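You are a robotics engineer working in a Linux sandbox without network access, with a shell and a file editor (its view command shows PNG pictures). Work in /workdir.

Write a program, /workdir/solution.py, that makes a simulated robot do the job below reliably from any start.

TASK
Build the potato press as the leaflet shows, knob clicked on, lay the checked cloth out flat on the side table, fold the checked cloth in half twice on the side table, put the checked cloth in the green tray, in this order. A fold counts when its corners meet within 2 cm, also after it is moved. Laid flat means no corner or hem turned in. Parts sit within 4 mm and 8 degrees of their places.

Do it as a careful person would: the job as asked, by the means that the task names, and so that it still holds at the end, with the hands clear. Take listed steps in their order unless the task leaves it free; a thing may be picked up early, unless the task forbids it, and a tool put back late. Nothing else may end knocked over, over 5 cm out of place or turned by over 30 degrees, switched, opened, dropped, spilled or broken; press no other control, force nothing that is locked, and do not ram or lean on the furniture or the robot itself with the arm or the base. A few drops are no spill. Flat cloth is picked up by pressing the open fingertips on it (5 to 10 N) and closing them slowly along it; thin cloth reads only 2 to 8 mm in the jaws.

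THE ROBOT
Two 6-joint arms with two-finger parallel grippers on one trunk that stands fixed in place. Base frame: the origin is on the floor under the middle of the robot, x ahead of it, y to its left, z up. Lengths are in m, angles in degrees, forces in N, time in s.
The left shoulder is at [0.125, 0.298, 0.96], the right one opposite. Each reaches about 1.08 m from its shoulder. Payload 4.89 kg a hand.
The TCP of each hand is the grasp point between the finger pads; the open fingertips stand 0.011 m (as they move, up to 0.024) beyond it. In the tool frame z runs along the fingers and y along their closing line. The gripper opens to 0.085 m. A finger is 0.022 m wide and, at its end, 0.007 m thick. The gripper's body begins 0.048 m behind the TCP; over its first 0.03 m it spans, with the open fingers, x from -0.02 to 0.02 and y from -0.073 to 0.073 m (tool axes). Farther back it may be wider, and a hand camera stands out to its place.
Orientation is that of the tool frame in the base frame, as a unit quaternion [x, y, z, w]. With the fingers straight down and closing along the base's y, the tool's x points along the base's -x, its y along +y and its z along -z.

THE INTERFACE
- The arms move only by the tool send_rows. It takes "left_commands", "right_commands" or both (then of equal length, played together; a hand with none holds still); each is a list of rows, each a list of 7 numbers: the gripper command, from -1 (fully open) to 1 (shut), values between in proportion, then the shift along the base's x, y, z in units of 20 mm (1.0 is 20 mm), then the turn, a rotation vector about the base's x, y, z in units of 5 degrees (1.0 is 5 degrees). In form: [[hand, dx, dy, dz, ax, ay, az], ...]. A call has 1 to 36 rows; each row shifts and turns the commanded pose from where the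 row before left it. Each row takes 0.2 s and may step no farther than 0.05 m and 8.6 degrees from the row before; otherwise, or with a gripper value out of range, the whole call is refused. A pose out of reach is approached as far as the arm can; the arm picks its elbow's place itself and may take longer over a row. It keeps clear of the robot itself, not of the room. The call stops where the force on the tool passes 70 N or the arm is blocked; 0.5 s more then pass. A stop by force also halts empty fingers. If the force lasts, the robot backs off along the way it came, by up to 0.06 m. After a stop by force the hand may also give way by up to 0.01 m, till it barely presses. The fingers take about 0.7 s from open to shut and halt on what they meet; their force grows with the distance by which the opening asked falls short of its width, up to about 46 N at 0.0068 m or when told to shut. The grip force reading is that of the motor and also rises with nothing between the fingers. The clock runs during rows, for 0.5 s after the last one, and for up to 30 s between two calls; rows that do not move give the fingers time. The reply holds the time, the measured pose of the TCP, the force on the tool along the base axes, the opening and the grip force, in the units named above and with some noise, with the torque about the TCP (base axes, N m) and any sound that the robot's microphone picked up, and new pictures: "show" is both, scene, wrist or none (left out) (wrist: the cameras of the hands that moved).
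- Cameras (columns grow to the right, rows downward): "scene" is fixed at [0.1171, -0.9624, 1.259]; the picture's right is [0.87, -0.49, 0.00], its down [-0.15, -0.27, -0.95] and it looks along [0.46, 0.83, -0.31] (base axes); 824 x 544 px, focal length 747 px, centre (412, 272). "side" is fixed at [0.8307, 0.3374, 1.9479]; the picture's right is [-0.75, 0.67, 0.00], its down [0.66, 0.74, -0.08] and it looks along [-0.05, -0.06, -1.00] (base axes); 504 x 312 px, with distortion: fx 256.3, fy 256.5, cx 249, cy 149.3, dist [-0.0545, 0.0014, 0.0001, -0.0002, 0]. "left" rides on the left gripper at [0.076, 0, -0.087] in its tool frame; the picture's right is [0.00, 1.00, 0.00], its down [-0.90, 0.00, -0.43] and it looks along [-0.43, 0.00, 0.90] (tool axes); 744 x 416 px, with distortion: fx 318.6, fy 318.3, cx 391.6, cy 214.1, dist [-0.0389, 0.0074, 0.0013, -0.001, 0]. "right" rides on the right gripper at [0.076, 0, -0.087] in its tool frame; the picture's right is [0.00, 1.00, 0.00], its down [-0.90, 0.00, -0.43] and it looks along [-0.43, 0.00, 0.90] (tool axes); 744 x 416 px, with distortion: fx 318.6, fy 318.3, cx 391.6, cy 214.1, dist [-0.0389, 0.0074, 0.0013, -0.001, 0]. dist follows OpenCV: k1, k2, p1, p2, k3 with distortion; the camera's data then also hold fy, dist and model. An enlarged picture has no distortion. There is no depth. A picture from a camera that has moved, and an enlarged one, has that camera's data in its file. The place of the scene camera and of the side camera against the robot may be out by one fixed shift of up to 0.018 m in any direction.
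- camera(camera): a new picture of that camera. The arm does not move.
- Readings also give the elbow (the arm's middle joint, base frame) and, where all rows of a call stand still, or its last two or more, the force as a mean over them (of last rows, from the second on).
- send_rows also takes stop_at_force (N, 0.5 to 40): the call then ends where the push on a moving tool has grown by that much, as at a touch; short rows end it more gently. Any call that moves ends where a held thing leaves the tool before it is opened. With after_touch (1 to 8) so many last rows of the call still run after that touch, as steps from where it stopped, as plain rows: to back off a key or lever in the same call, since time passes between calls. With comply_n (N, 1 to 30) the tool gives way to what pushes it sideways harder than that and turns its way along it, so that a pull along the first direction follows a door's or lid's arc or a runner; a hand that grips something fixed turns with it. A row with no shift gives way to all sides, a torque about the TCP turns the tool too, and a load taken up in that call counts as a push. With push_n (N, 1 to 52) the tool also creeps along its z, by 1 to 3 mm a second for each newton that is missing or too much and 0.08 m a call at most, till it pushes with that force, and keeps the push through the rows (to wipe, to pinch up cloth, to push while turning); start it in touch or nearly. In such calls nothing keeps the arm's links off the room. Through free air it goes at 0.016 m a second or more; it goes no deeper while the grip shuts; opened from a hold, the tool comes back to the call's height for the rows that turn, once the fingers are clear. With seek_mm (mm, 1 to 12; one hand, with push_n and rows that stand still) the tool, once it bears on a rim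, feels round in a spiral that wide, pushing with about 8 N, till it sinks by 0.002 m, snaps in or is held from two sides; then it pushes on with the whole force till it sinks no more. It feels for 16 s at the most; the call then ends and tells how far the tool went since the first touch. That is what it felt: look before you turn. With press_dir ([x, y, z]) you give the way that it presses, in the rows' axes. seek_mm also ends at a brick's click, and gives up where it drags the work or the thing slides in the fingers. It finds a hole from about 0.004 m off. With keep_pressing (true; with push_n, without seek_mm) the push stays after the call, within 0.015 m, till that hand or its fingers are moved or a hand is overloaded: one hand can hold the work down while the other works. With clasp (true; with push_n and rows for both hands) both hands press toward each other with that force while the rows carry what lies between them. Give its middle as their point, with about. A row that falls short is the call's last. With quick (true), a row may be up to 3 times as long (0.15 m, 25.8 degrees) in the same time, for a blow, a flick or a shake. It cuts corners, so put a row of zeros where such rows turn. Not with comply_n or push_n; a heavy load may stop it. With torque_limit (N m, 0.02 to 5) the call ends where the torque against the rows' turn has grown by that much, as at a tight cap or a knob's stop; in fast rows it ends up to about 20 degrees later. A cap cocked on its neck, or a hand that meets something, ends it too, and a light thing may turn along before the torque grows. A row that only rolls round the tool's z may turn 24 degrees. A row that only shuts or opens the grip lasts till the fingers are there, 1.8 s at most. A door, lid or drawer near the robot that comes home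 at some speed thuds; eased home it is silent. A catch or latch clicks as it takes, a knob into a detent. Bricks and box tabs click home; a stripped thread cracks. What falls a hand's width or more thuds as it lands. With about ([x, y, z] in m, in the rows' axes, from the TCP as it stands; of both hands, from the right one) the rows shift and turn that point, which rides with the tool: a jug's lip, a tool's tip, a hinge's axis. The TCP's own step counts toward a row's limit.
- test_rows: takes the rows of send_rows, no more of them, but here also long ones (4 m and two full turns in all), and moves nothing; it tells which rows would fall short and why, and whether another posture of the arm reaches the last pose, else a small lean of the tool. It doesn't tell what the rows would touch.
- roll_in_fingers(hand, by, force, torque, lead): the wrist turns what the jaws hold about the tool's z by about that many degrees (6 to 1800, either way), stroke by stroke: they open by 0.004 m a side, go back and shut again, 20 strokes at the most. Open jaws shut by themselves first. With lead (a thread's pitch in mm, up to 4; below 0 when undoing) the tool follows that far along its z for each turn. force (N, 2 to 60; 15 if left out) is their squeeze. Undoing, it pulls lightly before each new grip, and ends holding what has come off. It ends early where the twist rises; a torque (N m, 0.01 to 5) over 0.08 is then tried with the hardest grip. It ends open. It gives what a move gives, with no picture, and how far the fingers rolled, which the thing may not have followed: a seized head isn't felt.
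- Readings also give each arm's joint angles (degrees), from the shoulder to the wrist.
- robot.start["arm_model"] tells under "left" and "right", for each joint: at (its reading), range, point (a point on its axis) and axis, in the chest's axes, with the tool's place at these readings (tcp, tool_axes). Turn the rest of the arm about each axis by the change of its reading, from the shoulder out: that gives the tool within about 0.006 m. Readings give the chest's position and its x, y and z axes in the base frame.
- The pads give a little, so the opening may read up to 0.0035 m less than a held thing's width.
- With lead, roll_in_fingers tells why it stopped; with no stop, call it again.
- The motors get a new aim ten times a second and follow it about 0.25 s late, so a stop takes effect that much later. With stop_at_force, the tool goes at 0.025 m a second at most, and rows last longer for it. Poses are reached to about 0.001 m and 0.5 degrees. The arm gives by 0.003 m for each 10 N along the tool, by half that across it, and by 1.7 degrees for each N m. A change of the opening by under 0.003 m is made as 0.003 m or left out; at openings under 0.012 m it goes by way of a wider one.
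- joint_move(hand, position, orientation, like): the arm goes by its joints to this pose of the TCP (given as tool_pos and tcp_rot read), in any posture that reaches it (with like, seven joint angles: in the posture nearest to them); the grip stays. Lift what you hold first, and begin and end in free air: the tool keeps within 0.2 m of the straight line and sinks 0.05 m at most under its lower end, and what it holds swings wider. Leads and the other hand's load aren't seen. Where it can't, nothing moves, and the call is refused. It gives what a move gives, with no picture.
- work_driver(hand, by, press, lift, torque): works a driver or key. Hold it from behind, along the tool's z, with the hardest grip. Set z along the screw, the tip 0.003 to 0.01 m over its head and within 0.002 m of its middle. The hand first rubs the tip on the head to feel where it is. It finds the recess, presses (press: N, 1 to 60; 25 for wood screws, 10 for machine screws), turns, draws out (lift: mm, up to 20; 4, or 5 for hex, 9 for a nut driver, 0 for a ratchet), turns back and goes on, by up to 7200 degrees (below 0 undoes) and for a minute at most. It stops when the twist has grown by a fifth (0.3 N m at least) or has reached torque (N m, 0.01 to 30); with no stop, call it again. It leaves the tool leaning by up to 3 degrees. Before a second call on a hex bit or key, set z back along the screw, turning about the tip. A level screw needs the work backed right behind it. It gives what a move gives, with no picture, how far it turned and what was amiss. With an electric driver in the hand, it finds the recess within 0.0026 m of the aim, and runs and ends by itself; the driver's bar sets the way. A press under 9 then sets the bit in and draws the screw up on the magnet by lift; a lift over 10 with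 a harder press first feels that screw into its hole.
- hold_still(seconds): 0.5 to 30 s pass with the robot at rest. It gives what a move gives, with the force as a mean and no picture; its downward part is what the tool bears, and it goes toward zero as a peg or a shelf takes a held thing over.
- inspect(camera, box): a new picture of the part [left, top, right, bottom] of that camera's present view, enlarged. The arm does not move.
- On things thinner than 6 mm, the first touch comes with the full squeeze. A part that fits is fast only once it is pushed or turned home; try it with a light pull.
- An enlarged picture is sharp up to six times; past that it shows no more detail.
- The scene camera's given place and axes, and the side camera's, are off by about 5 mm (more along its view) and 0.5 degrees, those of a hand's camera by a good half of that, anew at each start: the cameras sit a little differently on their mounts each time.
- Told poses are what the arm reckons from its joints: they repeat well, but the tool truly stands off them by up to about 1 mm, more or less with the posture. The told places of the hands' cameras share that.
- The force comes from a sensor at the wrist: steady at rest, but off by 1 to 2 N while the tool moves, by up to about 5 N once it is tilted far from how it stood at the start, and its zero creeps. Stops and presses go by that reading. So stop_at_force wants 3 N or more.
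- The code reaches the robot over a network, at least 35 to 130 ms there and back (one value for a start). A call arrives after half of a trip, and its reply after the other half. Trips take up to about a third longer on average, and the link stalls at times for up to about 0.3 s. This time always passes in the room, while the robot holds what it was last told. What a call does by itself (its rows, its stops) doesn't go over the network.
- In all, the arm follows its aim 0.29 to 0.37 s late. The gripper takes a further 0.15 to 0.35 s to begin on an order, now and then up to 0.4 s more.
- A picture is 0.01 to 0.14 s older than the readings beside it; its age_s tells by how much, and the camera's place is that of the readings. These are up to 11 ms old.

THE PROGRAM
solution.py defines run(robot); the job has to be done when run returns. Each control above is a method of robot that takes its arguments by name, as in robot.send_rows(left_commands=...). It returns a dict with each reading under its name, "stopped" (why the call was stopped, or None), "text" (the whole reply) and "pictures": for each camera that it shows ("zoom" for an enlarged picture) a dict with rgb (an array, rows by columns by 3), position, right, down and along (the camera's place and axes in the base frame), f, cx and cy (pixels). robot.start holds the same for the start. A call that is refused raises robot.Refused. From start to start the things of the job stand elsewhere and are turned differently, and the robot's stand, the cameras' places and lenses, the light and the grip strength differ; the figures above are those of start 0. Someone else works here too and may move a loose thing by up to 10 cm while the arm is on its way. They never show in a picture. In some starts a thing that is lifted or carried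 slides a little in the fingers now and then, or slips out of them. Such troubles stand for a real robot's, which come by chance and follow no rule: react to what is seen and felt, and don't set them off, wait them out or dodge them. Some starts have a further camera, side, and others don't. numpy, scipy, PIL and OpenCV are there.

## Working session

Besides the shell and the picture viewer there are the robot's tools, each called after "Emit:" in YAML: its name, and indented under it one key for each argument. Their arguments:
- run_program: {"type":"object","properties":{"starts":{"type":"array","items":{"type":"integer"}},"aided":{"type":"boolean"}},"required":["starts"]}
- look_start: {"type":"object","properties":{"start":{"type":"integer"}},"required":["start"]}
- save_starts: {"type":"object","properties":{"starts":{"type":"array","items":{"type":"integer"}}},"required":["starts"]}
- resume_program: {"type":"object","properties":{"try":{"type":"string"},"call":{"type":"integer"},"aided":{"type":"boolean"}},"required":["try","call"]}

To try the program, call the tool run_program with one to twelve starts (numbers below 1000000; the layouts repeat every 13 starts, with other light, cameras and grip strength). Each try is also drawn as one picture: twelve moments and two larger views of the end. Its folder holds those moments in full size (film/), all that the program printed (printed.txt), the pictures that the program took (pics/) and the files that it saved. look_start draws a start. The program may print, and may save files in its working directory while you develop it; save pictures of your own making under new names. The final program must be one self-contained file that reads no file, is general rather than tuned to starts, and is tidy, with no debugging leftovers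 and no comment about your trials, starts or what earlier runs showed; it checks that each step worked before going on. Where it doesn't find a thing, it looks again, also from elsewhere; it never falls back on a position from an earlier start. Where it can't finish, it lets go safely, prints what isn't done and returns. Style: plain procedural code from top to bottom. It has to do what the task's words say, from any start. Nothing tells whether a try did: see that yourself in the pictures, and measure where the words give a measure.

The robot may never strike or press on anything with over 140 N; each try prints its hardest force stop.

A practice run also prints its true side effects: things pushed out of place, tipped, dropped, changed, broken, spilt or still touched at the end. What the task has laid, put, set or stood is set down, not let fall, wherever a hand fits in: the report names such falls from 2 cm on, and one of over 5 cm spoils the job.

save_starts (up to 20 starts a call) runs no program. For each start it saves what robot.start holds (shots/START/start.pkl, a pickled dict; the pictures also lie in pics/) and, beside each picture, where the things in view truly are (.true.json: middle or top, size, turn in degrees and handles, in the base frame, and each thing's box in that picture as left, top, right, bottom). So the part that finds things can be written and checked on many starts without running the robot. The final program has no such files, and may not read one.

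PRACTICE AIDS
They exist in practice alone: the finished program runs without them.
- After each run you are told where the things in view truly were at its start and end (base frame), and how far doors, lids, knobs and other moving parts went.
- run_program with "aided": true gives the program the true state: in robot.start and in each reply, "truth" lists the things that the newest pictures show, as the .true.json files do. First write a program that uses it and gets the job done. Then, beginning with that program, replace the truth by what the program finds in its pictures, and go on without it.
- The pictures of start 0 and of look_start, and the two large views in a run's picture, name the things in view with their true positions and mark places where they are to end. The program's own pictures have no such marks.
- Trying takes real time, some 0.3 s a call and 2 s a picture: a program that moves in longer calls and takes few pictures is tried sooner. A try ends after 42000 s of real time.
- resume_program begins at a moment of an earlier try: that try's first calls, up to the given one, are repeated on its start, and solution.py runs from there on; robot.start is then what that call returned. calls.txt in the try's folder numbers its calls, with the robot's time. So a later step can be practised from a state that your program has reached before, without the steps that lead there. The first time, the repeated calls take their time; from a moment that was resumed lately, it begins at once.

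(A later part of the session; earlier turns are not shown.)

View /workdir/m.png

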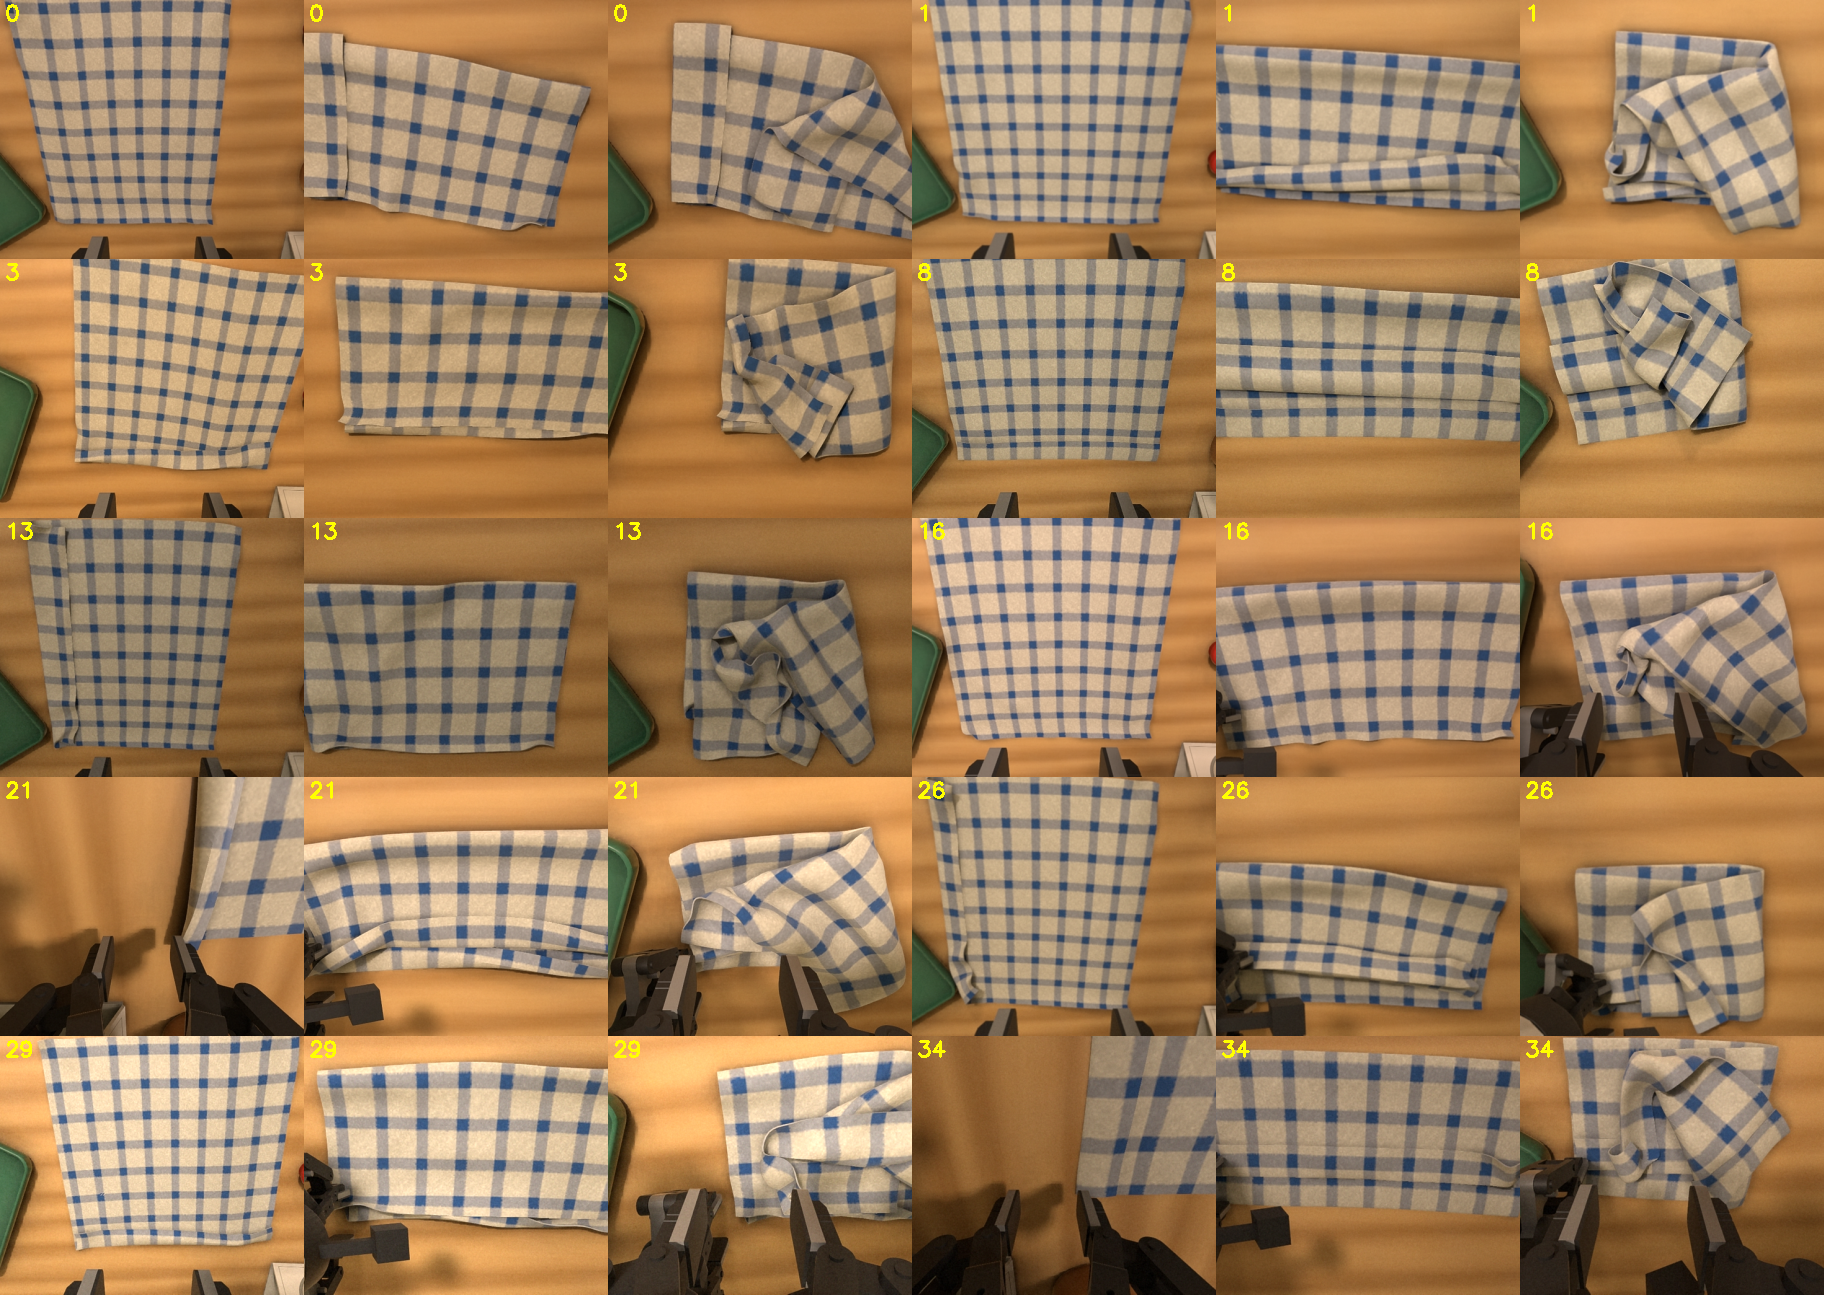

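```bash
cd /workdir && cat dev/base.py
```

```text
import numpy as np, cv2, pickle, time
from scipy.spatial.transform import Rotation as Rot

S = {}
HANDS = ('left', 'right')
def down(yaw=0.0, lean=0.0, toward=0.0):
    """fingers down, turned by yaw about base z, then leant so the tips point toward the heading"""
    a = np.radians(toward)
    return Rot.from_rotvec(np.radians(lean) * np.array([np.sin(a), -np.cos(a), 0])) * Rot.from_euler('z', yaw, degrees=True) * Rot.from_quat([0, 1, 0, 0])
def note(r):
    S['r'] = r
    return r
def pos(h): return np.array(S['r'][h + '_tool_pos'], float)
def rot(h): return Rot.from_quat(S['r'][h + '_tcp_rot'])
def force(h): return np.array(S['r'][h + '_force'], float)
def width(h): return S['r'][h + '_grip_width']
def gcmd(w): return float(np.clip(1 - 2 * w / 0.085, -1, 1))
def init(robot, g=None):
    S['robot'] = robot; S['r'] = robot.start; S['n']=0
    S['g'] = {h: (1.0 if width(h) < 0.012 else gcmd(width(h))) for h in HANDS}
def slack(h, p, R):
    z = R.apply([0, 0, 1]); s = 1 if h == 'left' else -1
    w = np.array(p) - 0.242 * z - [0.06, 0.42 * s, 0.96]
    a = np.arctan2(w[1], w[0]) + s * np.arcsin(0.134 / np.hypot(w[0], w[1]))
    n = np.array([-np.sin(a), np.cos(a), 0])
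    e = np.cross(z, n); e /= np.linalg.norm(e)
    w4 = w - 0.1 * e
    return 0.816 - np.linalg.norm(w4 - (w4 @ n) * n)
def play(paths, step=0.04, turn=8.0, **kw):
    """paths: hand -> list of (p, R) or (p, R, g)"""
    rows = {h: [] for h in paths}
    cur = {h: (pos(h), rot(h)) for h in paths}
    for k in range(len(next(iter(paths.values())))):
        n = 1; d = {}
        for h in paths:
            w = paths[h][k]
            p = np.array(w[0], float); R = w[1] if w[1] is not None else cur[h][1]
            g = w[2] if len(w) > 2 else S['g'][h]
            d[h] = (p - cur[h][0], (R * cur[h][1].inv()).as_rotvec(degrees=True), S['g'][h], g)
            n = max(n, int(np.ceil(np.linalg.norm(d[h][0]) / step)), int(np.ceil(np.linalg.norm(d[h][1]) / turn)))
            cur[h] = (p, R); S['g'][h] = g
        for h in paths:
            dp, dr, g0, g1 = d[h]
            rows[h] += [[float(g0 + (g1 - g0) * (i + 1) / n), *map(float, dp / n / 0.02), *map(float, dr / n / 5)] for i in range(n)]
    N = len(next(iter(rows.values())))
    for i in range(0, N, 36):
        r = note(S['robot'].send_rows(**{h + '_commands': rows[h][i:i + 36] for h in paths}, **kw))
        odd = [l for l in r['text'].split('\n') if 'reach' in l or 'short' in l]
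        if odd: print('ODD', odd)
        if r['stopped']:
            print('stopped', r['stopped']); break
    return r
def go(h, p, R=None, g=None, **kw):
    return play({h: [(p, R) if g is None else (p, R, g)]}, **kw)
def grip(hs, g, n=1, **kw):
    hs = [hs] if isinstance(hs, str) else hs
    rows = {h + '_commands': [[float(S['g'][h] + (g - S['g'][h]) * (i + 1) / n), 0, 0, 0, 0, 0, 0] for i in range(n)] for h in hs}
    for h in hs: S['g'][h] = g
    return note(S['robot'].send_rows(**rows, **kw))
def snap(c, name=None, box=None):
    r = S['robot'].camera(camera=c) if box is None else S['robot'].inspect(camera=c, box=box)
    p = list(r['pictures'].values())[0]
    S['n']+=1
    S['t'] = r.get('truth')
    pickle.dump(dict(p, truth=r.get('truth')), open(f"p{S['n']:03d}_{name or c}.pkl", 'wb'))
    return p
def truth(name):
    for x in S.get('t') or S['robot'].start['truth']:
        if x['name'] == name: return x
def st(h, tag=''):
    print(tag, h, 't', S['r']['clock'], pos(h), 'F', force(h), 'w', width(h), 'gf', S['r'][h + '_grip_force'], S['r']['stopped'])
def ct(tag=''):
    t = truth('checked cloth')
    print(tag, t and {k: t[k] for k in t if k in ('own_corners', 'lies_open', 'top_z', 'centre')})
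def proj(p, X):
    d = np.array(X) - p['position']
    return np.array([d @ p['right'], d @ p['down']]) / (d @ p['along']) * p['f'] + [p['cx'], p['cy']]
def cam_now(h):
    p0 = S['robot'].start['pictures'][h]; R0 = Rot.from_quat(S['robot'].start[h + '_tcp_rot']); t0 = np.array(S['robot'].start[h + '_tool_pos'])
    D = rot(h) * R0.inv()
    return dict(p0, position=pos(h) + D.apply(p0['position'] - t0), right=D.apply(p0['right']), down=D.apply(p0['down']), along=D.apply(p0['along']))
def zoom(h, X, r, name):
    c = cam_now(h); u = proj(c, X); s = r * c['f'] / ((np.array(X) - c['position']) @ c['along'])
    return snap(h, name, box=[int(max(0, u[0] - s)), int(max(0, u[1] - s)), int(min(744, u[0] + s)), int(min(416, u[1] + s))])
BK = [(0.871,0.436),(0.867,0.509),(0.781,0.367),(0.817,0.53),(0.765,0.409),(0.765,0.416),(0.797,0.457),(0.867,0.447),(0.9,0.45),(0.878,0.494),(0.886,0.443),(0.678,0.304),(0.874,0.477)]
def layout():
    return int(np.argmin(np.linalg.norm(np.array(BK) - truth('press beaker')['centre'][:2], axis=1)))
def unit(v): return np.array(v, float) / np.linalg.norm(v)
def head(v): return float(np.degrees(np.arctan2(v[1], v[0])))
def dirv(a): return np.array([np.cos(np.radians(a)), np.sin(np.radians(a))])
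def wrap(a, m=360): return (a + m / 2) % m - m / 2
def reach(h, p, yaw, margin=0.02):
    t = head(np.array(p[:2]) - [0.06, 0.42 if h == 'left' else -0.42])
    for lean in range(0, 50, 2):
        R = down(yaw, lean, t)
        if slack(h, p, R) > margin: break
    return R
def corners(): return np.array(truth('checked cloth')['own_corners'])
import os, builtins
def print(*a):
    with open('log.txt', 'a') as f: builtins.print(*a, file=f)
def startno(): return int(os.getcwd().split('start')[-1].split('_')[0]) if 'start' in os.getcwd() else 0
Z = 0.74
def pinch(spots, w=0.035, push=7, per=0.005):
    """spots: hand -> (xy, yaw)"""
    Rs = {h: reach(h, [*p, Z+0.025], yaw, 0.008) for h, (p, yaw) in spots.items()}
    tcp = {h: np.array([*p, Z]) - 0.024 * Rs[h].apply([0,0,1]) for h, (p, yaw) in spots.items()}
    play({h: [(tcp[h] + [0,0,0.08], reach(h, tcp[h] + [0,0,0.08], spots[h][1]), gcmd(w)), (tcp[h] + [0,0,0.03], Rs[h]), (tcp[h] + [0,0,0.012], Rs[h]), (tcp[h] + [0,0,0.003], Rs[h])] for h in spots}, step=0.05)
    gs = [gcmd(w)] * 2 + [gcmd(x) for x in np.arange(w - per, 0.0115, -per)] + [1.0] * 3
    t = S['r']['clock']
    note(S['robot'].send_rows(**{h + '_commands': [[float(g), 0,0,0,0,0,0] for g in gs] for h in spots}, push_n=push, press_dir=[0,0,-1]))
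    for h in spots:
        S['g'][h] = 1.0; st(h, 'pinch %.1fs' % (S['r']['clock'] - t))
def look(name, X, r, z=1.1):
    go('left', [X[0] - 0.04, X[1], z], reach('left', [X[0] - 0.04, X[1], z], 0), step=0.05)
    zoom('left', [*X, Z], r, name); ct(name)
def lay_two(relL, relR, yc, xe):
    yl = wrap(-135 - relL); yr = wrap(135 - relR)
    print('yaws', yl, yr)
    a, b = pos('left') + [-0.05, 0.02, 0.2], pos('right') + [-0.05, -0.05, 0.2]
    play({'left': [(pos('left') + [0,0,0.04], None), (a, reach('left', a, yl)), ([0.62, yc + 0.11, 1.12], down(yl)), ([0.52, yc + 0.11, 1.1], down(yl))],
          'right': [(pos('right') + [0,0,0.04], None), (b, reach('right', b, yr)), ([0.62, yc - 0.11, 1.12], reach('right', [0.62, yc - 0.11, 1.12], yr)), ([0.52, yc - 0.11, 1.1], down(yr))]}, step=0.05)
    st('left', 'two'); st('right', 'two')
    play({h: [(pos(h) + [0, s * 0.06, 0], None)] for h, s in (('left', 1), ('right', -1))}, step=0.005, stop_at_force=3)
    print('span', pos('left')[1] - pos('right')[1])
    snap('scene', 'two'); ct('two')
    half = min(0.16, (pos('left')[1] - pos('right')[1]) / 2 - 0.005)
    paths = {}
    for h, s, yaw in (('left', 1, yl), ('right', -1, yr)):
        y = yc + s * half
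        R = reach(h, [xe, y, 0.78], yaw)
        tip = lambda x, z: np.array([x, y, z]) - 0.024 * R.apply([0,0,1])
        paths[h] = [([0.55, y, 0.88], None), ([0.65, y, 0.80], None), (tip(xe-0.02, Z+0.015), R), (tip(xe, Z+0.005), R)]
    play(paths, step=0.04)
    grip(HANDS, gcmd(0.05), 2)
    play({h: [(pos(h) + [0,0,0.02], None), (pos(h) + [-0.02,0,0.06], None), ([0.76, yc, 1.1] if h == 'left' else [0.55, -0.28, 1.0], down(0))] for h in HANDS}, step=0.05)
```

```bash
cd /workdir && cat dev/e6.py && cat dev/mont.py && cat dev/vis.py && ls runs | head -100
```

```text
VAR = [(0.035, -0.005), (0.045, -0.012), (0.045, -0.002), (0.035, 0.008), (0.055, -0.012), (0.045, 0.008)]
def release(hs, u, comb):
    grip(hs, gcmd(0.04), 1)
    if comb:
        return {h: [(pos(h) + [*(0.03 * u), 0], None), (pos(h) + [*(0.04 * u), 0.015], None), (pos(h) + [*(0.02 * u), 0.06], None)] for h in hs}
    return {h: [(pos(h) + [0, 0, 0.01], None), (pos(h) + [0, 0, 0.025], None), (pos(h) + [0, 0, 0.06], None)] for h in hs}
def edge_pinch(find, vi, tag):
    """find() -> hand -> (point on hem, inward dir)"""
    done = {}
    for k in range(3):
        w, o = VAR[(vi + 2 * k) % len(VAR)]
        f = {h: v for h, v in find().items() if h not in done}
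        spots = {h: (p + (o + w / 2) * d, wrap(head(d) + 90 - (10 if h == 'left' else -10), 180) + (10 if h == 'left' else -10)) for h, (p, d) in f.items()}
        pinch(spots, w)
        play({h: [(pos(h) + [0, 0, 0.015], None)] for h in spots}, step=0.015)
        for h in spots:
            snap(h, 'pinched'); c = corners(); i = np.argmin(np.linalg.norm(c - pos(h), axis=1))
            ok = 0.0009 < width(h) < 0.0062
            print('TRIAL', tag, h, w, o, 'corner', i, 'ok', ok, width(h), S['r'][h + '_grip_force'], 'tip', (rot(h).inv().apply(c[i] - pos(h))).round(3))
            if ok: done[h] = (o + w, f[h][1])
            else:
                grip(h, gcmd(0.04)); go(h, pos(h) + [0, 0, 0.05]); snap(h, 'miss')
        if len(done) == len(find()): return done
def near_corners():
    c = corners(); o = np.argsort(c[:,0]); near = sorted(o[:2], key=lambda i: -c[i,1])
    out = {}
    for h, i, j in ((HANDS[0], *near), (HANDS[1], *near[::-1])):
        v = unit((c[j] - c[i])[:2]); u = np.array([-v[1], v[0]]); u *= np.sign(u[0])
        out[h] = (c[i,:2] + 0.013 * v, u)
    return out
def lay2(yl, yr, yc, xe, comb, s0):
    a, b = pos('left') + [-0.03, 0.0, 0.15], pos('right') + [-0.03, -0.02, 0.15]
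    play({'left': [(a, reach('left', a, yl)), ([0.62, yc + s0, 1.1], down(yl)), ([0.54, yc + s0, 1.08], down(yl))],
          'right': [(b, reach('right', b, yr)), ([0.62, yc - s0, 1.1], reach('right', [0.62, yc - s0, 1.1], yr)), ([0.54, yc - s0, 1.08], down(yr))]}, step=0.05)
    play({h: [(pos(h) + [0, s * (0.17 - s0), 0], None)] for h, s in (('left', 1), ('right', -1))}, step=0.005, stop_at_force=3)
    print('span', pos('left')[1] - pos('right')[1], width('left'), width('right'))
    half = min(0.16, (pos('left')[1] - pos('right')[1]) / 2 - 0.005)
    paths = {}
    for h, s, yaw in (('left', 1, yl), ('right', -1, yr)):
        y = yc + s * half
        R = reach(h, [xe, y, 0.78], yaw)
        tip = lambda x, z: np.array([x, y, z]) - 0.024 * R.apply([0,0,1])
        paths[h] = [([0.55, y, 0.88], None), ([0.65, y, 0.80], None), (tip(xe-0.02, Z+0.015), R), (tip(xe, Z+0.007), R)]
    play(paths, step=0.05)
    snap('left', 'laid'); ct('laid')
    p = release(HANDS, np.array([1, 0]), comb)
    for h in HANDS: p[h].append(([0.79, yc, 1.1] if h == 'left' else [0.55, -0.28, 1.0], down(0)))
    play(p, step=0.05)
    zoom('left', [0.79, yc, Z], 0.21, 'flat'); ct('flat')
def fold(goal, H, u, comb):
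    paths = {}
    for h in goal:
        a = (pos(h) + 0.024 * rot(h).apply([0,0,1]))[:2]; b = goal[h]; paths[h] = []
        yaw = head(rot(h).apply([-1,0,0]))
        for t in np.linspace(0, np.pi, 9)[1:]:
            x = a + (b - a) * (1 - np.cos(t)) / 2; z = Z + 0.009 + H * np.sin(t)
            R = reach(h, [*x, z + 0.024], yaw)
            paths[h].append((np.array([*x, z]) - 0.024 * R.apply([0,0,1]), R))
    play(paths, step=0.04)
    snap('left', 'held'); ct('held')
    p = release(list(goal), u, comb)
    if 'right' in p:
        p['right'].append(([0.55, -0.28, 1.0], down(0))); p['left'].append((pos('left') + [-0.1, -0.1, 0.2], down(0)))
    play(p, step=0.05)
def run(robot):
    init(robot)
    L = startno(); idx = [0,1,3,8,13,14,16,21,26,27,29,34].index(L)
    vi = idx % 6; comb = idx >= 6
    print('start', L, VAR[vi], 'comb', comb)
    c = corners(); m = np.array(truth('checked cloth')['centre'])
    tr = truth('cloth tray'); a = np.radians(tr['yaw'] % 90); ty = tr['top'][1] + 0.115 * (np.cos(a) + np.sin(a)) - 0.008
    yc = ty + 0.012 + 0.165
    d = unit((m - c[3])[:2]); yl = wrap(head(d) + 90, 180); relL = head(d) - yl
    p = c[3,:2] + 0.016 * d
    play({'left': [([p[0]-0.05, p[1], 0.95], down(yl), gcmd(0.045))], 'right': [([0.6,0.0,1.0], down(20))]}, step=0.05)
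    d = unit((m - c[0])[:2] * [1, 0.5]); yr = 0.5 * (head(d) + 35)
    pinch({'left': (p, yl)}, 0.04)
    pinch({'right': (c[0,:2] + 0.015 * d, yr)}, 0.04)
    lay2(wrap(-70 - relL), 50, yc, 0.95, False, 0.11)
    if truth('checked cloth')['lies_open'] < 0.55: return
    got = edge_pinch(near_corners, vi, 'lay')
    if not got: return
    lay2(90, -90, yc, 0.965 - got['left'][0], comb, 0.135)
    if truth('checked cloth')['lies_open'] < 0.8: return
    c = corners(); o = np.argsort(c[:,0]); near = sorted(o[:2], key=lambda i: -c[i,1]); far = sorted(o[2:], key=lambda i: -c[i,1])
    print('sides', np.linalg.norm(c - np.roll(c, 1, 0), axis=1))
    u = unit((c[far].mean(0) - c[near].mean(0))[:2]); v = np.array([-u[1], u[0]])
    got = edge_pinch(near_corners, vi, 'fold1')
    if not got: return
    fold({h: c[far[i], :2] - s * 0.013 * v - (got[h][0] - 0.008) * u for i, (h, s) in enumerate((('left', 1), ('right', -1)))}, 0.07, u, comb)
    look('fold1', (0.87, yc), 0.13)
    c1 = corners(); print('GAPS1', ((c1[near] - c1[far])[:, :2] @ np.array([u, v]).T).round(3).tolist(), 'farmoved', (c1[far] - c[far])[:, :2].round(3).tolist())
    c = c1; l = c[far[0], :2]; r = c[far[1], :2]; v = unit(l - r); u = np.array([v[1], -v[0]])
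    got = edge_pinch(lambda: {'left': (corners()[far[0], :2] - 0.075 * u, -v)}, vi, 'fold2')
    if not got: return
    fold({'left': r - 0.075 * u + (got['left'][0] - 0.008) * v}, 0.07, -v, comb)
    look('fold2', (0.87, yc - 0.07), 0.12)
    c = corners(); print('GAPS2', ((c - c[far[1]])[[near[1], near[0], far[0]], :2] @ np.array([u, v]).T).round(3).tolist(), c[:,2])
import sys,glob,cv2,numpy as np,pickle,os
d=sys.argv[1]; cols=int(sys.argv[2]) if len(sys.argv)>2 else 3
sel=sys.argv[3] if len(sys.argv)>3 else ':'
W=int(sys.argv[4]) if len(sys.argv)>4 else 600
d=glob.glob(f'/workdir/runs/{d}*')[0]
fs=[f for f in sorted(glob.glob(d+'/pics/*.png')) if not os.path.basename(f).startswith('000')]
if ':' in sel: fs=eval(f'fs[{sel}]')
else: fs=[f for f in fs if int(os.path.basename(f).split('_')[0]) in eval(f'[{sel}]')]
H=int(W*0.58)
ims=[]
for f in fs:
    im=cv2.imread(f); s=min(W/im.shape[1],H/im.shape[0]); im=cv2.resize(im,None,fx=s,fy=s,interpolation=cv2.INTER_AREA)
    c=np.zeros((H,W,3),np.uint8); c[:im.shape[0],:im.shape[1]]=im[:H,:W]
    c=cv2.convertScaleAbs(c,alpha=1.25)
    cv2.putText(c,os.path.basename(f)[:-4],(4,16),0,0.5,(0,255,255),1); ims.append(c)
while len(ims)%cols: ims.append(np.zeros_like(ims[0]))
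cv2.imwrite('/workdir/m.png',np.vstack([np.hstack(ims[i:i+cols]) for i in range(0,len(ims),cols)]))
print(len(fs))
import numpy as np, cv2, pickle, glob
def load(run, pat):
    return [pickle.load(open(f,'rb')) for f in sorted(glob.glob(f'/workdir/runs/{run}/p[0-9]*_{pat}.pkl'))]
def proj(p, X):
    d = np.asarray(X,float) - p['position']
    z = d @ p['along']; x = d @ p['right'] / z; y = d @ p['down'] / z
    if 'dist' in p:
        k1,k2,p1,p2,_ = p['dist']; r2=x*x+y*y; s=1+k1*r2+k2*r2*r2
        x,y = x*s+2*p1*x*y+p2*(r2+2*x*x), y*s+p1*(r2+2*y*y)+2*p2*x*y
    return np.stack([x*p['f']+p['cx'], y*p.get('fy',p['f'])+p['cy']],-1)
def tr(p,name):
    for t in p['truth'] or []:
        if t['name']==name: return t
def bgr(p): return np.ascontiguousarray(p['rgb'][:,:,::-1])
def tile(ims, cols, f='/workdir/m.png'):
    H=max(i.shape[0] for i in ims); W=max(i.shape[1] for i in ims)
    ims=[cv2.copyMakeBorder(i if i.ndim==3 else cv2.cvtColor(i,cv2.COLOR_GRAY2BGR),0,H-i.shape[0],0,W-i.shape[1],0) for i in ims]
    while len(ims)%cols: ims.append(np.zeros_like(ims[0]))
    cv2.imwrite(f,np.vstack([np.hstack(ims[i:i+cols]) for i in range(0,len(ims),cols)]))
002_start0
003_start0
004_start0
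004_start1
004_start12
004_start3
004_start4
004_start7
005_start0
005_start1
005_start10
005_start12
005_start2
005_start3
005_start7
005_start8
006_start0
006_start1
006_start13
006_start14
006_start16
006_start21
006_start26
006_start27
006_start29
006_start3
006_start34
006_start8
007_start0
007_start1
007_start13
007_start14
007_start16
007_start21
007_start26
007_start27
007_start29
007_start3
007_start34
007_start8
```

View /workdir/start0/pics/000_scene.png

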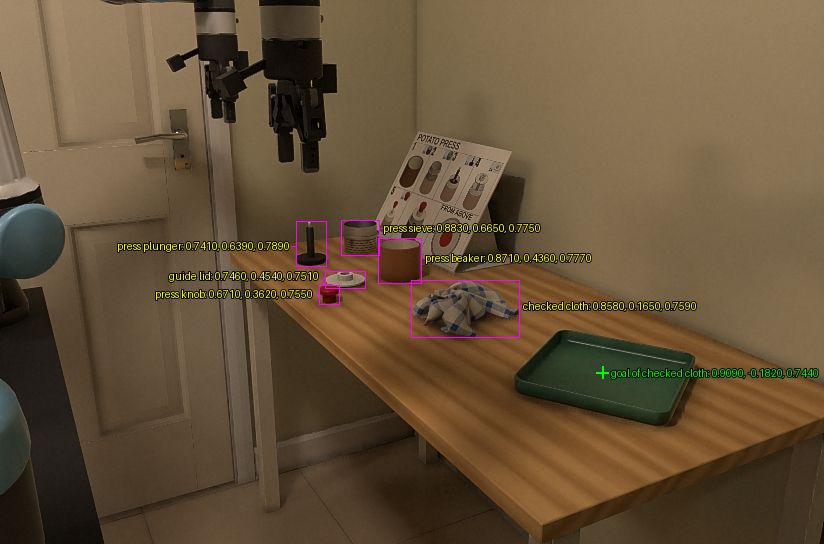

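View /workdir/start0/pics/000_side.png

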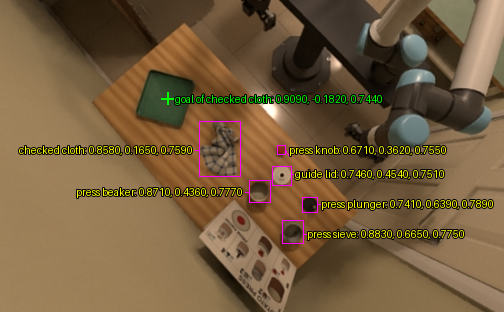

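```bash
cd /workdir && ls runs/007_start0 && cat runs/007_start0/log.txt | cut -c1-400 && cat runs/007_start0/printed.txt | head -50; cat shots/0/pics/000_side.true.json | head -120
```

```text
calls.txt
film
film.png
log.txt
p001_laid.pkl
p002_flat.pkl
p003_pinched.pkl
p004_pinched.pkl
p005_laid.pkl
p006_flat.pkl
p007_pinched.pkl
p008_pinched.pkl
p009_held.pkl
p010_fold1.pkl
p011_pinched.pkl
p012_held.pkl
p013_fold2.pkl
pics
printed.txt
solution.py
start 0 (0.035, -0.005) comb False
pinch 4.1s left t 10.3 [0.8932 0.2951 0.7646] F [-0.4 -0.8  6.8] w 0.0023 gf 45.6 None
pinch 4.5s right t 17.6 [0.7853 0.1977 0.7661] F [ 0.9 -1.8  6.3] w 0.0029 gf 45.9 None
stopped stopped in row 7 (right hand): the force on the tool changed by as much as was asked; the commanded pose now lies on the row's line, as far along as the tool got
span 0.25870000000000004 0.0023 0.0029
laid {'centre': [0.85, 0.158, 0.744], 'top_z': 0.769, 'own_corners': [[0.933, 0.004, 0.75], [0.697, 0.088, 0.744], [0.7, 0.327, 0.741], [0.949, 0.273, 0.744]], 'lies_open': 0.72}
flat {'centre': [0.849, 0.159, 0.743], 'top_z': 0.765, 'own_corners': [[0.929, -0.002, 0.75], [0.697, 0.088, 0.744], [0.699, 0.327, 0.741], [0.939, 0.282, 0.742]], 'lies_open': 0.73}
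pinch 3.8s left t 40.5 [0.7135 0.3132 0.765 ] F [ 0.4 -0.8  7.8] w 0.002 gf 45.6 None
pinch 3.8s right t 40.5 [0.7107 0.1012 0.7659] F [-0.4  0.6  8.2] w 0.0017 gf 45.8 None
TRIAL lay left 0.035 -0.005 corner 2 ok True 0.002 46.4 tip [-0.01  -0.001  0.016]
TRIAL lay right 0.035 -0.005 corner 1 ok True 0.0017 45.4 tip [-0.014 -0.022  0.012]
stopped stopped in row 2 (left hand): the force on the tool changed by as much as was asked; the commanded pose now lies on the row's line, as far along as the tool got
span 0.24000000000000002 0.0017 0.0017
laid {'centre': [0.799, 0.095, 0.743], 'top_z': 0.765, 'own_corners': [[0.628, 0.005, 0.748], [0.948, 0.025, 0.742], [0.937, 0.27, 0.754], [0.638, 0.249, 0.741]], 'lies_open': 0.77}
flat {'centre': [0.801, 0.096, 0.742], 'top_z': 0.757, 'own_corners': [[0.63, 0.004, 0.748], [0.956, 0.03, 0.741], [0.967, 0.255, 0.751], [0.638, 0.25, 0.741]], 'lies_open': 0.83}
sides [0.24622957 0.32711007 0.22549058 0.32918991]
pinch 5.1s left t 66.2 [0.651  0.2365 0.7649] F [ 0.8 -0.9  6.9] w 0.0023 gf 45.4 None
pinch 5.1s right t 66.2 [0.6449 0.0164 0.7676] F [-0.5 -0.9  4.5] w 0.0017 gf 45.7 None
TRIAL fold1 left 0.035 -0.005 corner 3 ok True 0.0023 45.9 tip [-0.007  0.001  0.024]
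TRIAL fold1 right 0.035 -0.005 corner 0 ok True 0.0017 45.3 tip [-0.005 -0.015  0.02 ]
held {'centre': [0.884, 0.109, 0.744], 'top_z': 0.778, 'own_corners': [[0.908, 0.041, 0.774], [0.949, 0.034, 0.741], [0.969, 0.265, 0.751], [0.946, 0.248, 0.75]], 'lies_open': 0.42}
fold1 {'centre': [0.876, 0.111, 0.743], 'top_z': 0.762, 'own_corners': [[0.936, 0.028, 0.75], [0.935, 0.033, 0.741], [0.974, 0.262, 0.742], [0.962, 0.243, 0.762]], 'lies_open': 0.43}
GAPS1 [[-0.013, -0.018], [0.001, -0.005]] farmoved [[0.007, 0.007], [-0.021, 0.003]]
pinch 3.0s left t 84.6 [0.8984 0.2629 0.7654] F [0.  0.9 7.1] w 0.0017 gf 5.3 None
TRIAL fold2 left 0.035 -0.005 corner 3 ok True 0.0017 5.0 tip [-0.069 -0.002  0.014]
held {'centre': [0.878, 0.096, 0.746], 'top_z': 0.775, 'own_corners': [[0.936, 0.033, 0.75], [0.936, 0.038, 0.741], [0.978, 0.265, 0.748], [0.908, 0.086, 0.745]], 'lies_open': 0.34}
fold2 {'centre': [0.878, 0.099, 0.744], 'top_z': 0.77, 'own_corners': [[0.936, 0.033, 0.75], [0.936, 0.038, 0.741], [0.979, 0.267, 0.744], [0.916, 0.083, 0.743]], 'lies_open': 0.35}
GAPS2 [[0.001, -0.005], [-0.027, 0.041], [0.004, 0.233]] [0.75  0.741 0.744 0.743]
{"time_s": 0.0, "things": [{"name": "press beaker", "centre": [0.871, 0.436, 0.777], "size": [0.094, 0.094, 0.075], "yaw": 27.0, "tilt": 0, "foot_top_z": [0.74, 0.815], "box": [249, 180, 270, 202]}, {"name": "press sieve", "centre": [0.883, 0.665, 0.775], "size": [0.094, 0.094, 0.07], "yaw": -50.0, "tilt": 0, "foot_top_z": [0.74, 0.81], "box": [282, 220, 303, 243]}, {"name": "press plunger", "centre": [0.741, 0.639, 0.789], "size": [0.072, 0.072, 0.098], "yaw": 76.0, "tilt": 0, "foot_top_z": [0.74, 0.838], "box": [302, 197, 317, 212]}, {"name": "guide lid", "centre": [0.746, 0.454, 0.751], "size": [0.089, 0.089, 0.022], "yaw": -90.0, "tilt":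 0, "foot_top_z": [0.74, 0.762], "box": [272, 166, 291, 185]}, {"name": "press knob", "centre": [0.671, 0.362, 0.755], "size": [0.04, 0.04, 0.03], "yaw": -75.0, "tilt": 0, "foot_top_z": [0.74, 0.77], "box": [277, 145, 285, 154]}, {"name": "checked cloth", "centre": [0.858, 0.165, 0.759], "corners": [[0.822, 0.059, 0.741], [0.966, 0.123, 0.747], [0.897, 0.312, 0.741], [0.773, 0.204, 0.749]], "top_z": 0.803, "own_corners": [[0.773, 0.204, 0.749], [0.833, 0.106, 0.741], [0.955, 0.112, 0.741], [0.897, 0.312, 0.741]], "lies_open": 0.28, "box": [199, 121, 240, 176]}, {"name": "side table", "top": [0.895, 0.2, 0.74], "size": [1.23, 0.59], "yaw": -90.0}, {"name": "cloth tray", "top": [0.909, -0.182, 0.744], "size": [0.222, 0.222], "yaw": -58.0}]}
```

```bash
cd /workdir && for d in runs/007_*; do echo $d; grep -E "TRIAL fold2|GAPS|^sides" $d/log.txt | cut -c1-200; done; cat runs/007_start1/calls.txt | cut -c1-150 | head -60
```

```text
runs/007_start0
sides [0.24622957 0.32711007 0.22549058 0.32918991]
GAPS1 [[-0.013, -0.018], [0.001, -0.005]] farmoved [[0.007, 0.007], [-0.021, 0.003]]
TRIAL fold2 left 0.035 -0.005 corner 3 ok True 0.0017 5.0 tip [-0.069 -0.002  0.014]
GAPS2 [[0.001, -0.005], [-0.027, 0.041], [0.004, 0.233]] [0.75  0.741 0.744 0.743]
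runs/007_start1
sides [0.32712994 0.31435171 0.33025748 0.32017651]
GAPS1 [[-0.049, -0.018], [-0.027, -0.01]] farmoved [[-0.008, 0.01], [-0.011, 0.012]]
TRIAL fold2 left 0.045 -0.012 corner 3 ok False 0.0073 13.8 tip [-0.025  0.002  0.007]
TRIAL fold2 left 0.035 0.008 corner 3 ok False 0.0009 45.9 tip [-0.02  -0.002  0.019]
TRIAL fold2 left 0.045 0.008 corner 3 ok True 0.002 45.7 tip [-0.019  0.008  0.018]
GAPS2 [[-0.012, -0.011], [-0.055, 0.006], [-0.004, 0.167]] [0.76  0.745 0.743 0.761]
runs/007_start13
sides [0.22624102 0.31884479 0.24515097 0.32824381]
GAPS1 [[0.022, 0.004], [0.045, 0.019]] farmoved [[-0.031, -0.007], [-0.036, -0.001]]
TRIAL fold2 left 0.055 -0.012 corner 2 ok False 0.0069 14.2 tip [-0.067  0.032  0.034]
TRIAL fold2 left 0.035 -0.005 corner 2 ok True 0.0023 40.9 tip [-0.078  0.023  0.036]
GAPS2 [[0.048, 0.021], [-0.063, 0.054], [0.035, 0.132]] [0.741 0.743 0.741 0.774]
runs/007_start14
runs/007_start16
sides [0.33300601 0.31822476 0.31011772 0.32512305]
GAPS1 [[0.005, -0.0], [0.031, 0.001]] farmoved [[-0.003, 0.006], [-0.003, 0.003]]
TRIAL fold2 left 0.035 -0.005 corner 3 ok True 0.0019 41.1 tip [-0.046 -0.017 -0.012]
GAPS2 [[0.031, 0.001], [-0.054, 0.034], [0.048, 0.152]] [0.751 0.747 0.741 0.746]
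runs/007_start21
sides [0.33136687 0.26432745 0.32114016 0.29634777]
GAPS1 [[-0.04, -0.01], [0.018, -0.002]] farmoved [[0.006, 0.009], [-0.017, 0.004]]
TRIAL fold2 left 0.045 -0.012 corner 3 ok True 0.0015 50.8 tip [-0.027  0.021  0.019]
GAPS2 [[-0.012, -0.005], [-0.025, -0.009], [0.101, 0.144]] [0.761 0.742 0.741 0.745]
runs/007_start26
sides [0.25807557 0.28003036 0.25400197 0.32944043]
GAPS1 [[-0.053, -0.015], [-0.053, -0.001]] farmoved [[0.0, 0.016], [0.032, -0.004]]
TRIAL fold2 left 0.045 -0.002 corner 3 ok True 0.0049 38.9 tip [-0.01  0.   -0.  ]
GAPS2 [[-0.01, -0.032], [-0.027, 0.022], [-0.004, 0.117]] [0.782 0.743 0.764 0.759]
runs/007_start27
sides [0.33329416 0.27201838 0.31195673 0.27347029]
GAPS1 [[-0.03, -0.001], [-0.031, -0.011]] farmoved [[-0.024, 0.006], [-0.027, 0.005]]
TRIAL fold2 left 0.035 0.008 corner 3 ok True 0.002 37.5 tip [-0.039  0.028  0.021]
GAPS2 [[-0.032, -0.006], [-0.02, 0.067], [-0.068, 0.173]] [0.751 0.743 0.766 0.772]
runs/007_start29
sides [0.32941311 0.26948284 0.3246244  0.2674528 ]
GAPS1 [[-0.017, -0.032], [0.014, -0.014]] farmoved [[0.033, 0.024], [-0.023, 0.015]]
TRIAL fold2 left 0.055 -0.012 corner 3 ok True 0.0019 17.8 tip [-0.051  0.015  0.025]
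GAPS2 [[0.022, -0.009], [-0.019, 0.052], [-0.072, 0.26]] [0.753 0.743 0.742 0.771]
runs/007_start3
sides [0.326      0.28231366 0.32236005 0.23269078]
GAPS1 [[0.04, 0.002], [0.001, -0.005]] farmoved [[-0.032, 0.011], [-0.011, 0.012]]
TRIAL fold2 left 0.045 -0.002 corner 2 ok False 0.0 31.8 tip [-0.074  0.022  0.034]
TRIAL fold2 left 0.055 -0.012 corner 2 ok True 0.0032 39.9 tip [-0.079  0.026  0.032]
GAPS2 [[-0.003, -0.005], [-0.004, 0.103], [-0.033, 0.095]] [0.76  0.744 0.748 0.764]
runs/007_start34
sides [0.32904407 0.26815108 0.32905471 0.26715913]
GAPS1 [[-0.036, -0.011], [-0.031, -0.003]] farmoved [[-0.01, 0.0], [-0.027, 0.001]]
TRIAL fold2 left 0.045 0.008 corner 3 ok True 0.002 51.8 tip [-0.032  0.026  0.006]
GAPS2 [[-0.03, -0.0], [-0.037, 0.051], [-0.061, 0.169]] [0.749 0.743 0.75  0.767]
runs/007_start8
sides [0.32700765 0.26203244 0.33102568 0.26812124]
GAPS1 [[-0.054, -0.002], [-0.064, -0.005]] farmoved [[-0.006, 0.004], [-0.007, 0.003]]
TRIAL fold2 left 0.035 0.008 corner 3 ok True 0.0019 39.1 tip [-0.011  0.019  0.019]
GAPS2 [[-0.061, -0.017], [-0.104, 0.076], [-0.091, 0.133]] [0.745 0.743 0.757 0.769]
1 3.0 s send_rows
2 5.0 s send_rows
3 10.3 s send_rows
4 13.1 s send_rows
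5 31.3 s send_rows
6 35.3 s send_rows
7 37.6 s send_rows
8 41.2 s send_rows
9 41.3 s camera
10 43.0 s send_rows
11 47.5 s send_rows
12 47.6 s inspect
13 51.6 s send_rows
14 56.0 s send_rows
15 58.1 s send_rows
16 58.2 s camera
17 58.3 s camera
18 61.1 s send_rows
19 63.3 s send_rows
20 67.3 s send_rows
21 67.3 s camera
22 69.0 s send_rows
23 72.8 s send_rows
24 72.8 s inspect
25 76.6 s send_rows
26 81.0 s send_rows
27 82.3 s send_rows
28 82.4 s camera
29 82.5 s camera
30 85.7 s send_rows
31 85.8 s camera
32 87.4 s send_rows
33 92.2 s send_rows
34 93.7 s send_rows
35 93.8 s inspect
36 97.5 s send_rows
37 105.6 s send_rows
38 106.7 s send_rows
39 106.8 s camera
40 108.4 s send_rows
41 109.6 s send_rows
42 109.7 s camera
43 111.3 s send_rows
44 115.1 s send_rows
45 116.3 s send_rows
46 116.4 s camera
47 118.0 s send_rows
48 119.1 s send_rows
49 119.2 s camera
50 120.8 s send_rows
51 127.8 s send_rows
52 129.0 s send_rows
53 129.1 s camera
54 132.5 s send_rows
55 132.6 s camera
56 134.2 s send_rows
57 135.6 s send_rows
58 137.8 s send_rows
59 137.8 s inspect
```

```bash
cd /workdir && python3 dev/mont.py 007_start1 3 : 500 && ls runs/007_start1/pics runs/007_start1/film
```

```text
17
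runs/007_start1/film:
00_0s.png
01_31s.png
02_38s.png
03_52s.png
04_63s.png
05_69s.png
06_82s.png
07_87s.png
08_106s.png
09_118s.png
10_128s.png
11_138s.png

runs/007_start1/pics:
000_left.json
000_left.png
000_right.json
000_right.png
000_scene.json
000_scene.png
000_side.json
000_side.png
012_left.json
012_left.png
016_zoom.json
016_zoom.png
022_left.json
022_left.png
023_right.json
023_right.png
028_left.json
028_left.png
032_zoom.json
032_zoom.png
038_left.json
038_left.png
039_right.json
039_right.png
041_left.json
041_left.png
047_zoom.json
047_zoom.png
052_left.json
052_left.png
055_left.json
055_left.png
060_left.json
060_left.png
064_left.json
064_left.png
069_left.json
069_left.png
071_left.json
071_left.png
076_zoom.json
076_zoom.png
```

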